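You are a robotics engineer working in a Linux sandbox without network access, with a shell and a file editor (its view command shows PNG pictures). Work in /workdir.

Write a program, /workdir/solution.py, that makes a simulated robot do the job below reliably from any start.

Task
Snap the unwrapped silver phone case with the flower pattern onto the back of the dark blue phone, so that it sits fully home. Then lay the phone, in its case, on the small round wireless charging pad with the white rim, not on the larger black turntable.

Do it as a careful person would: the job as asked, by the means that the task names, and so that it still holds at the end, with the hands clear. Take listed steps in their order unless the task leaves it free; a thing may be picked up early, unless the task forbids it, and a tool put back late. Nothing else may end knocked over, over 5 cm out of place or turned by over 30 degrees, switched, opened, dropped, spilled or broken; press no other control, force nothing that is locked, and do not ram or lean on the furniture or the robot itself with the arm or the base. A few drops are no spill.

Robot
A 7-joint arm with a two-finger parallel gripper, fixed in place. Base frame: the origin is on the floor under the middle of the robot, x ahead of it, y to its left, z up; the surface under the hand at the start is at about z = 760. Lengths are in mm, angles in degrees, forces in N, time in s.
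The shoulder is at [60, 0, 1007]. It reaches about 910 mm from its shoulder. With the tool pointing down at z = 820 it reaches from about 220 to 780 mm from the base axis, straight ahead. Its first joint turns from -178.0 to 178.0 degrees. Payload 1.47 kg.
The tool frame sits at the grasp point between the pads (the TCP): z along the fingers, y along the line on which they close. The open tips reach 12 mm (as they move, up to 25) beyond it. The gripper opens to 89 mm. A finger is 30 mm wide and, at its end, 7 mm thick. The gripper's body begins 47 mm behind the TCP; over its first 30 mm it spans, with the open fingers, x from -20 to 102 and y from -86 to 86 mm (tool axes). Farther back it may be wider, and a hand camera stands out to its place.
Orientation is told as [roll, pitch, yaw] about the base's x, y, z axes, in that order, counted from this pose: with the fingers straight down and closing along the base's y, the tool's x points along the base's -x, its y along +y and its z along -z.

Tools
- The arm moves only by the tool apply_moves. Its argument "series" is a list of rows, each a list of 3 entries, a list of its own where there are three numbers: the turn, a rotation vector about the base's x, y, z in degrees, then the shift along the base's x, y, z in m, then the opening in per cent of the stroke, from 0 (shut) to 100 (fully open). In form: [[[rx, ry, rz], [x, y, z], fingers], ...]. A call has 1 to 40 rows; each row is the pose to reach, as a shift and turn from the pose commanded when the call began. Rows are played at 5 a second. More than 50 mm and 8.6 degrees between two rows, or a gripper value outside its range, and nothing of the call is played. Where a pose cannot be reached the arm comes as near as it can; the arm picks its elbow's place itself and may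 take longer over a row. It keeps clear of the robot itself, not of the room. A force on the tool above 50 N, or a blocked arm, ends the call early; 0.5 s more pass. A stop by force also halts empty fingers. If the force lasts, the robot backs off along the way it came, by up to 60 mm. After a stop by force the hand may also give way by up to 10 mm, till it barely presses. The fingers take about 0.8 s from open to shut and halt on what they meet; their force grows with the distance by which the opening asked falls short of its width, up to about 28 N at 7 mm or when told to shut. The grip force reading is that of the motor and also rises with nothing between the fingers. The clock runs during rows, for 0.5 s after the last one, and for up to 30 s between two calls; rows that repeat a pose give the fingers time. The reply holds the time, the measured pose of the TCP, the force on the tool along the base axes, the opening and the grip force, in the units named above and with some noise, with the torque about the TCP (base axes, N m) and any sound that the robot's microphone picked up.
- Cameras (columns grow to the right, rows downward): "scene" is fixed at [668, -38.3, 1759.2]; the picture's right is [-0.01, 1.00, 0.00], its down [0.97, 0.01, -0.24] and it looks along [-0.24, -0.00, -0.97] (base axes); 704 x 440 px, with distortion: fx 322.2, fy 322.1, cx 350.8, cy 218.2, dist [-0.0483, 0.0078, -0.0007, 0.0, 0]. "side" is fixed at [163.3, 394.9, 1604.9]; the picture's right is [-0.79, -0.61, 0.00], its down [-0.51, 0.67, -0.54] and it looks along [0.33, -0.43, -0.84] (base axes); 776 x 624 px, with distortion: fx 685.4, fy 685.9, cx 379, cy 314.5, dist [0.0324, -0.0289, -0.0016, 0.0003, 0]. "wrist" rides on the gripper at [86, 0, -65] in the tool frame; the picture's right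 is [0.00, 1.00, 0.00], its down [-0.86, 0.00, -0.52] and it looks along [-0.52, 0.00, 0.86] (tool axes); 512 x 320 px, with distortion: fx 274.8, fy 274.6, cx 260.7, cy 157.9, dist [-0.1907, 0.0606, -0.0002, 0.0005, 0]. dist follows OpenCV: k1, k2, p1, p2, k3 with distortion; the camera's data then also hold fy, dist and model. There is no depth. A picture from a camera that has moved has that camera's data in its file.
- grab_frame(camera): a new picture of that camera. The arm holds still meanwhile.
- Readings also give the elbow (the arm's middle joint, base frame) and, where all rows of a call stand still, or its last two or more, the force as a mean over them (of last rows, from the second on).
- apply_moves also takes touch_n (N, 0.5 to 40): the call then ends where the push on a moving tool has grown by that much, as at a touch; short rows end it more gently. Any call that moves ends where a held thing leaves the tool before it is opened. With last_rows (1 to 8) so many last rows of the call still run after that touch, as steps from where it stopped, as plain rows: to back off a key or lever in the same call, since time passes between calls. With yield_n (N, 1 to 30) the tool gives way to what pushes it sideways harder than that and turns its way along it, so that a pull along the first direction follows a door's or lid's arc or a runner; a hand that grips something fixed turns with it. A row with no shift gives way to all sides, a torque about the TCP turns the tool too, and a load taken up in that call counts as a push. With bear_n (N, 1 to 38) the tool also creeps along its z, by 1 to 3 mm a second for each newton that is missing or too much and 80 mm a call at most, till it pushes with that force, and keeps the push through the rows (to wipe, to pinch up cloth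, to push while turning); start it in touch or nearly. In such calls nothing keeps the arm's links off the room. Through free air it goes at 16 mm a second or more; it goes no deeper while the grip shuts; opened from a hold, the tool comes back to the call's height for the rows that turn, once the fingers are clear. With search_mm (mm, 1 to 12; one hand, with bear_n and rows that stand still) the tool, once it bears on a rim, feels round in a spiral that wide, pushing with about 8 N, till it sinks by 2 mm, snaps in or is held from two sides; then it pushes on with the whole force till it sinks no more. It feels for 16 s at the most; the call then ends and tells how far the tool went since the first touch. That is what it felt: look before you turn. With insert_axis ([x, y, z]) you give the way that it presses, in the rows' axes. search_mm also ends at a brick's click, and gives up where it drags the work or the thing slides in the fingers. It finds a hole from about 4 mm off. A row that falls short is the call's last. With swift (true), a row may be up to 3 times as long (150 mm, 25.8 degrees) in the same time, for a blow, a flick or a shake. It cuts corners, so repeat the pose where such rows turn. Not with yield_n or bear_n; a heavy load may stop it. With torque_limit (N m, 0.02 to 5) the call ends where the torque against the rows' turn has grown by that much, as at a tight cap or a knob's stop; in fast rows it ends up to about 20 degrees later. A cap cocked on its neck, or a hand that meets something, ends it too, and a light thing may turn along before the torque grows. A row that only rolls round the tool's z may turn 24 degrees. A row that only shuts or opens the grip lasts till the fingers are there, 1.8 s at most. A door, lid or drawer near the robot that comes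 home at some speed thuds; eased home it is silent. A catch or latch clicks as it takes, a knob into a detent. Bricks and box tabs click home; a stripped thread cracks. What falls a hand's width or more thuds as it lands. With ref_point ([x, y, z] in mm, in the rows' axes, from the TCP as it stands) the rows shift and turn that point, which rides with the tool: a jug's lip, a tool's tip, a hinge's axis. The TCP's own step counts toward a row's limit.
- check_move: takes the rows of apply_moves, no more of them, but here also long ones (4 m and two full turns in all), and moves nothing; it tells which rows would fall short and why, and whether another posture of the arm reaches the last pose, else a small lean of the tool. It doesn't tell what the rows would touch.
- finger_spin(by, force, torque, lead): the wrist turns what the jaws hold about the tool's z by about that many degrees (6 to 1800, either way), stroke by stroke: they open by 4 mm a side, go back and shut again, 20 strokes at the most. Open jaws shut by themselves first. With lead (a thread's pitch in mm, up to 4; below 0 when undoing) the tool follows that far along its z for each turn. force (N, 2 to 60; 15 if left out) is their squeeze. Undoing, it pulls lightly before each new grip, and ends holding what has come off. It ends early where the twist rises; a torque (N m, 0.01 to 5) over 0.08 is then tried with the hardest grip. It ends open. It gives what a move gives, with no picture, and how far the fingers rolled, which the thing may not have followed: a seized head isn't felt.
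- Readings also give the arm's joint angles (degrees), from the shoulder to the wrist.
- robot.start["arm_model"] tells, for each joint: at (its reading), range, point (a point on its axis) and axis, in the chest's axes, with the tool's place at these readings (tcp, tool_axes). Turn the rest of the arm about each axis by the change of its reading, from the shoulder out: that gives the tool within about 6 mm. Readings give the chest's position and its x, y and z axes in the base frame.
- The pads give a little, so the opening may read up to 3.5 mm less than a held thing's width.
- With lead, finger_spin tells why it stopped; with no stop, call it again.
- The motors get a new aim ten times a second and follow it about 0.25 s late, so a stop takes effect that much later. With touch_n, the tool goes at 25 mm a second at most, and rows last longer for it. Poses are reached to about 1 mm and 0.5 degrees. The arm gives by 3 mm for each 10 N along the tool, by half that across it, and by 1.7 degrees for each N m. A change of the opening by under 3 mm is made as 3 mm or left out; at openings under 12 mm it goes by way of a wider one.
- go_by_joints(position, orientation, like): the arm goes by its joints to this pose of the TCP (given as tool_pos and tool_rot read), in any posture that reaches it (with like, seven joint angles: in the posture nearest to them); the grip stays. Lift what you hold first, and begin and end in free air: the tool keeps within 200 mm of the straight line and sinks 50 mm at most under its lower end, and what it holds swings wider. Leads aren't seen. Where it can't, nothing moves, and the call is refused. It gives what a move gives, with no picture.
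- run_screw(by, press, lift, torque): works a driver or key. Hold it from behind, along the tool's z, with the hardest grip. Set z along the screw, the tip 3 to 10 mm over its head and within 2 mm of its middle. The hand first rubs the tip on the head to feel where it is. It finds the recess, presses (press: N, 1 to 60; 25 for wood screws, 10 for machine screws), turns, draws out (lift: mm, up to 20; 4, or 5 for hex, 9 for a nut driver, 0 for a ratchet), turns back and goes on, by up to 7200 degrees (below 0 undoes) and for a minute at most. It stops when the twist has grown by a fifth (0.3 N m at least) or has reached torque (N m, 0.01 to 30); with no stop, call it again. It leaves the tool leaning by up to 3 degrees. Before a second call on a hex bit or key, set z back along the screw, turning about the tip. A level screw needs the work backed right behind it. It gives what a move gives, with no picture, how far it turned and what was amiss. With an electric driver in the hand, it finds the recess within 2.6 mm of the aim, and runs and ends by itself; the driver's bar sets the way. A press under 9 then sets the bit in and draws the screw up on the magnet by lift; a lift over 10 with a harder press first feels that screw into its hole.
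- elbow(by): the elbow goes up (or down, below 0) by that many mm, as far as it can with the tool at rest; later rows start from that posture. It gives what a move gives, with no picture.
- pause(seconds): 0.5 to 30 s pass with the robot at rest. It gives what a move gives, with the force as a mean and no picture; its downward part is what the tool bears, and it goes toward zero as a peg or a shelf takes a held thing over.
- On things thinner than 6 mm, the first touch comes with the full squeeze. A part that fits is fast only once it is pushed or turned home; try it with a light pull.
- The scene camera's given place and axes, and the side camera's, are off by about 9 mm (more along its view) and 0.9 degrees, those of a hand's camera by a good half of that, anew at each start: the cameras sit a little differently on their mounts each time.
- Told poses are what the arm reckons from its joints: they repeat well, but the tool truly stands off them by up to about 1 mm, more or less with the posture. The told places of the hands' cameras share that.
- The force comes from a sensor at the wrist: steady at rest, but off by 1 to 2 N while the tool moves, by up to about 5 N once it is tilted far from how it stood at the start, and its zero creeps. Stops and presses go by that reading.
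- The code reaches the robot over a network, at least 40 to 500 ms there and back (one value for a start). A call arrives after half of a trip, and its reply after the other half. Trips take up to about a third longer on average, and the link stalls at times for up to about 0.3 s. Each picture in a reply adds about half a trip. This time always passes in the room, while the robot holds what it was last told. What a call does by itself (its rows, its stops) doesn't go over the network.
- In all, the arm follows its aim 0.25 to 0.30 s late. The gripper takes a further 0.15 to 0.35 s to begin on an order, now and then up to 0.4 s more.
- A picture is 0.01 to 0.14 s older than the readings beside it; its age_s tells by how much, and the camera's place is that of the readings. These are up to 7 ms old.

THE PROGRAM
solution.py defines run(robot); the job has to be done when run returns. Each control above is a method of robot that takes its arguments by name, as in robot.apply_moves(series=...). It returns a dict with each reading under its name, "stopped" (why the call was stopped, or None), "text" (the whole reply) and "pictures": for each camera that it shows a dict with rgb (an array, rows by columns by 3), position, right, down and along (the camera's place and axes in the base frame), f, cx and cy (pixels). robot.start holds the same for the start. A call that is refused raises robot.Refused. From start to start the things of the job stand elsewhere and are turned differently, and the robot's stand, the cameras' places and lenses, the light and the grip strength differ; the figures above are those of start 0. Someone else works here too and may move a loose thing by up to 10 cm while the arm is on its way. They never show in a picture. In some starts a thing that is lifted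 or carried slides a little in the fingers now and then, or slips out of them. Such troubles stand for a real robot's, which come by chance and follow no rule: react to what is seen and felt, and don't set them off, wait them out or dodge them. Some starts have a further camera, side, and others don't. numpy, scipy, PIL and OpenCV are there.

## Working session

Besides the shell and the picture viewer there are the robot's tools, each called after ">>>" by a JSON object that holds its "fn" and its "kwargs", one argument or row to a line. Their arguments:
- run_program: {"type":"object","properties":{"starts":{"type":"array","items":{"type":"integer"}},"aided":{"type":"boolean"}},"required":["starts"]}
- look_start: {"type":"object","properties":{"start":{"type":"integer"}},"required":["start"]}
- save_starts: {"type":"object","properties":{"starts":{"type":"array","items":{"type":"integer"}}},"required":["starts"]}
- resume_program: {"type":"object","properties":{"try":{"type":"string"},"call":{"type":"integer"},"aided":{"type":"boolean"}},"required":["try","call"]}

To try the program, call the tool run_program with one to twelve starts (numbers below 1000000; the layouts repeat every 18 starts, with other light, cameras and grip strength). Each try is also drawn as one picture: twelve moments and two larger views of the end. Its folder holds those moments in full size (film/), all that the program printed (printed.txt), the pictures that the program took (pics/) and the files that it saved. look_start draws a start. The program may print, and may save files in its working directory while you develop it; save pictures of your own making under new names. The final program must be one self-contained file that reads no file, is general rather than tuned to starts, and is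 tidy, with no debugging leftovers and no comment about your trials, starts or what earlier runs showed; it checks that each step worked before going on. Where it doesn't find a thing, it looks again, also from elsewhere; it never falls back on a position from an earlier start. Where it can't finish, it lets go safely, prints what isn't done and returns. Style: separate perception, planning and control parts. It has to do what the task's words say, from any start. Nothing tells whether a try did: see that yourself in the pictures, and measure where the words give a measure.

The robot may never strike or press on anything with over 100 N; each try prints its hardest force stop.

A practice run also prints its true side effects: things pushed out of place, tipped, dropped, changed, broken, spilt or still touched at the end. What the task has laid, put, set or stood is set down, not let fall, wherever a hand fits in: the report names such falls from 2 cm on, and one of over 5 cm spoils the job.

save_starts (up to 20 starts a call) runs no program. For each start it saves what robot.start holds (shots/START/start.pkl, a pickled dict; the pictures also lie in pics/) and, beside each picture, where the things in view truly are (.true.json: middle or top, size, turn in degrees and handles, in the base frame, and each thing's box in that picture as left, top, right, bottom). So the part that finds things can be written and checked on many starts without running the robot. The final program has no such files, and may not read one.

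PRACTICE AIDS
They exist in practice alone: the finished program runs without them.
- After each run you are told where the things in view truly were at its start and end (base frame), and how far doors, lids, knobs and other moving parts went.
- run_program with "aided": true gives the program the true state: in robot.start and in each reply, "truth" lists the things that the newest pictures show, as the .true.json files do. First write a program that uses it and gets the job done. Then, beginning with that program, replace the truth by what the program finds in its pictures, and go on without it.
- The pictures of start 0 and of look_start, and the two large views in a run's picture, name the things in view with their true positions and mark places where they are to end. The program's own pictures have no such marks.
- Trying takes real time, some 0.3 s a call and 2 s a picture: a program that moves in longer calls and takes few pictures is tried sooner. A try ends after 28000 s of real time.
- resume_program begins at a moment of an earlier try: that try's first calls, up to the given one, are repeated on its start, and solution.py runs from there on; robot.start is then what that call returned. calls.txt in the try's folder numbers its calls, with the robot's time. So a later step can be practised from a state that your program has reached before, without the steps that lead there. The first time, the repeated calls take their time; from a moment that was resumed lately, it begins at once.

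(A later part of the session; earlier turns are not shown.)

View /tmp/ends.png

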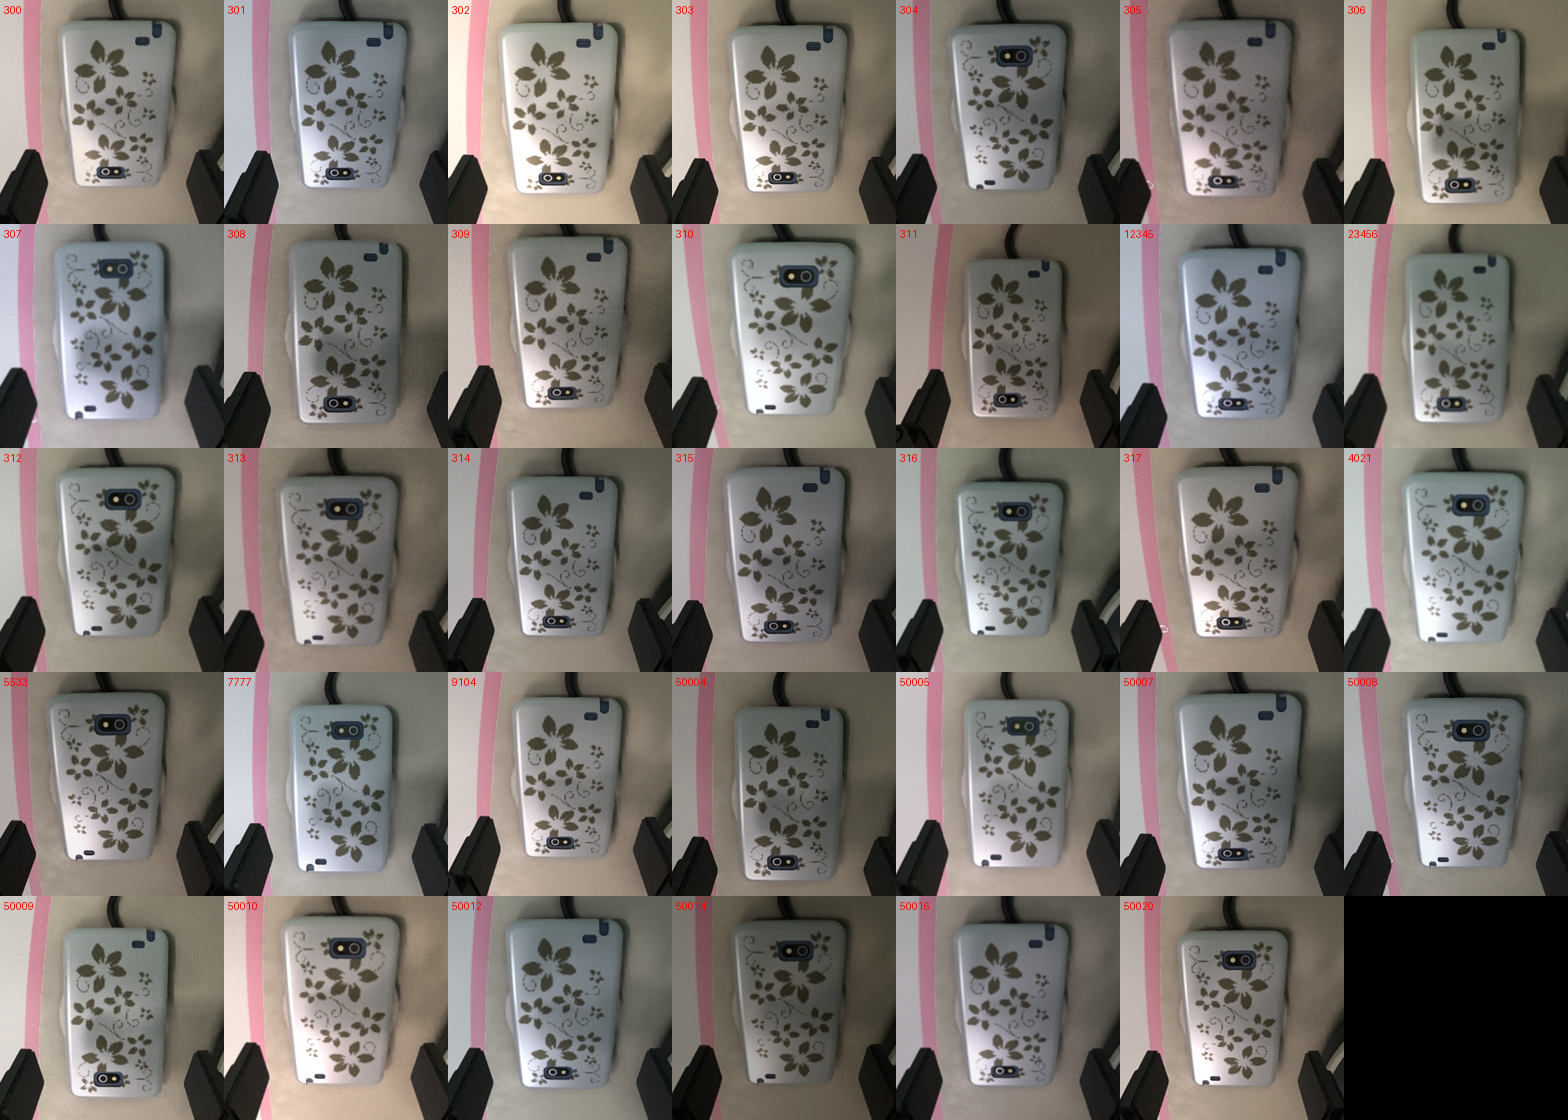

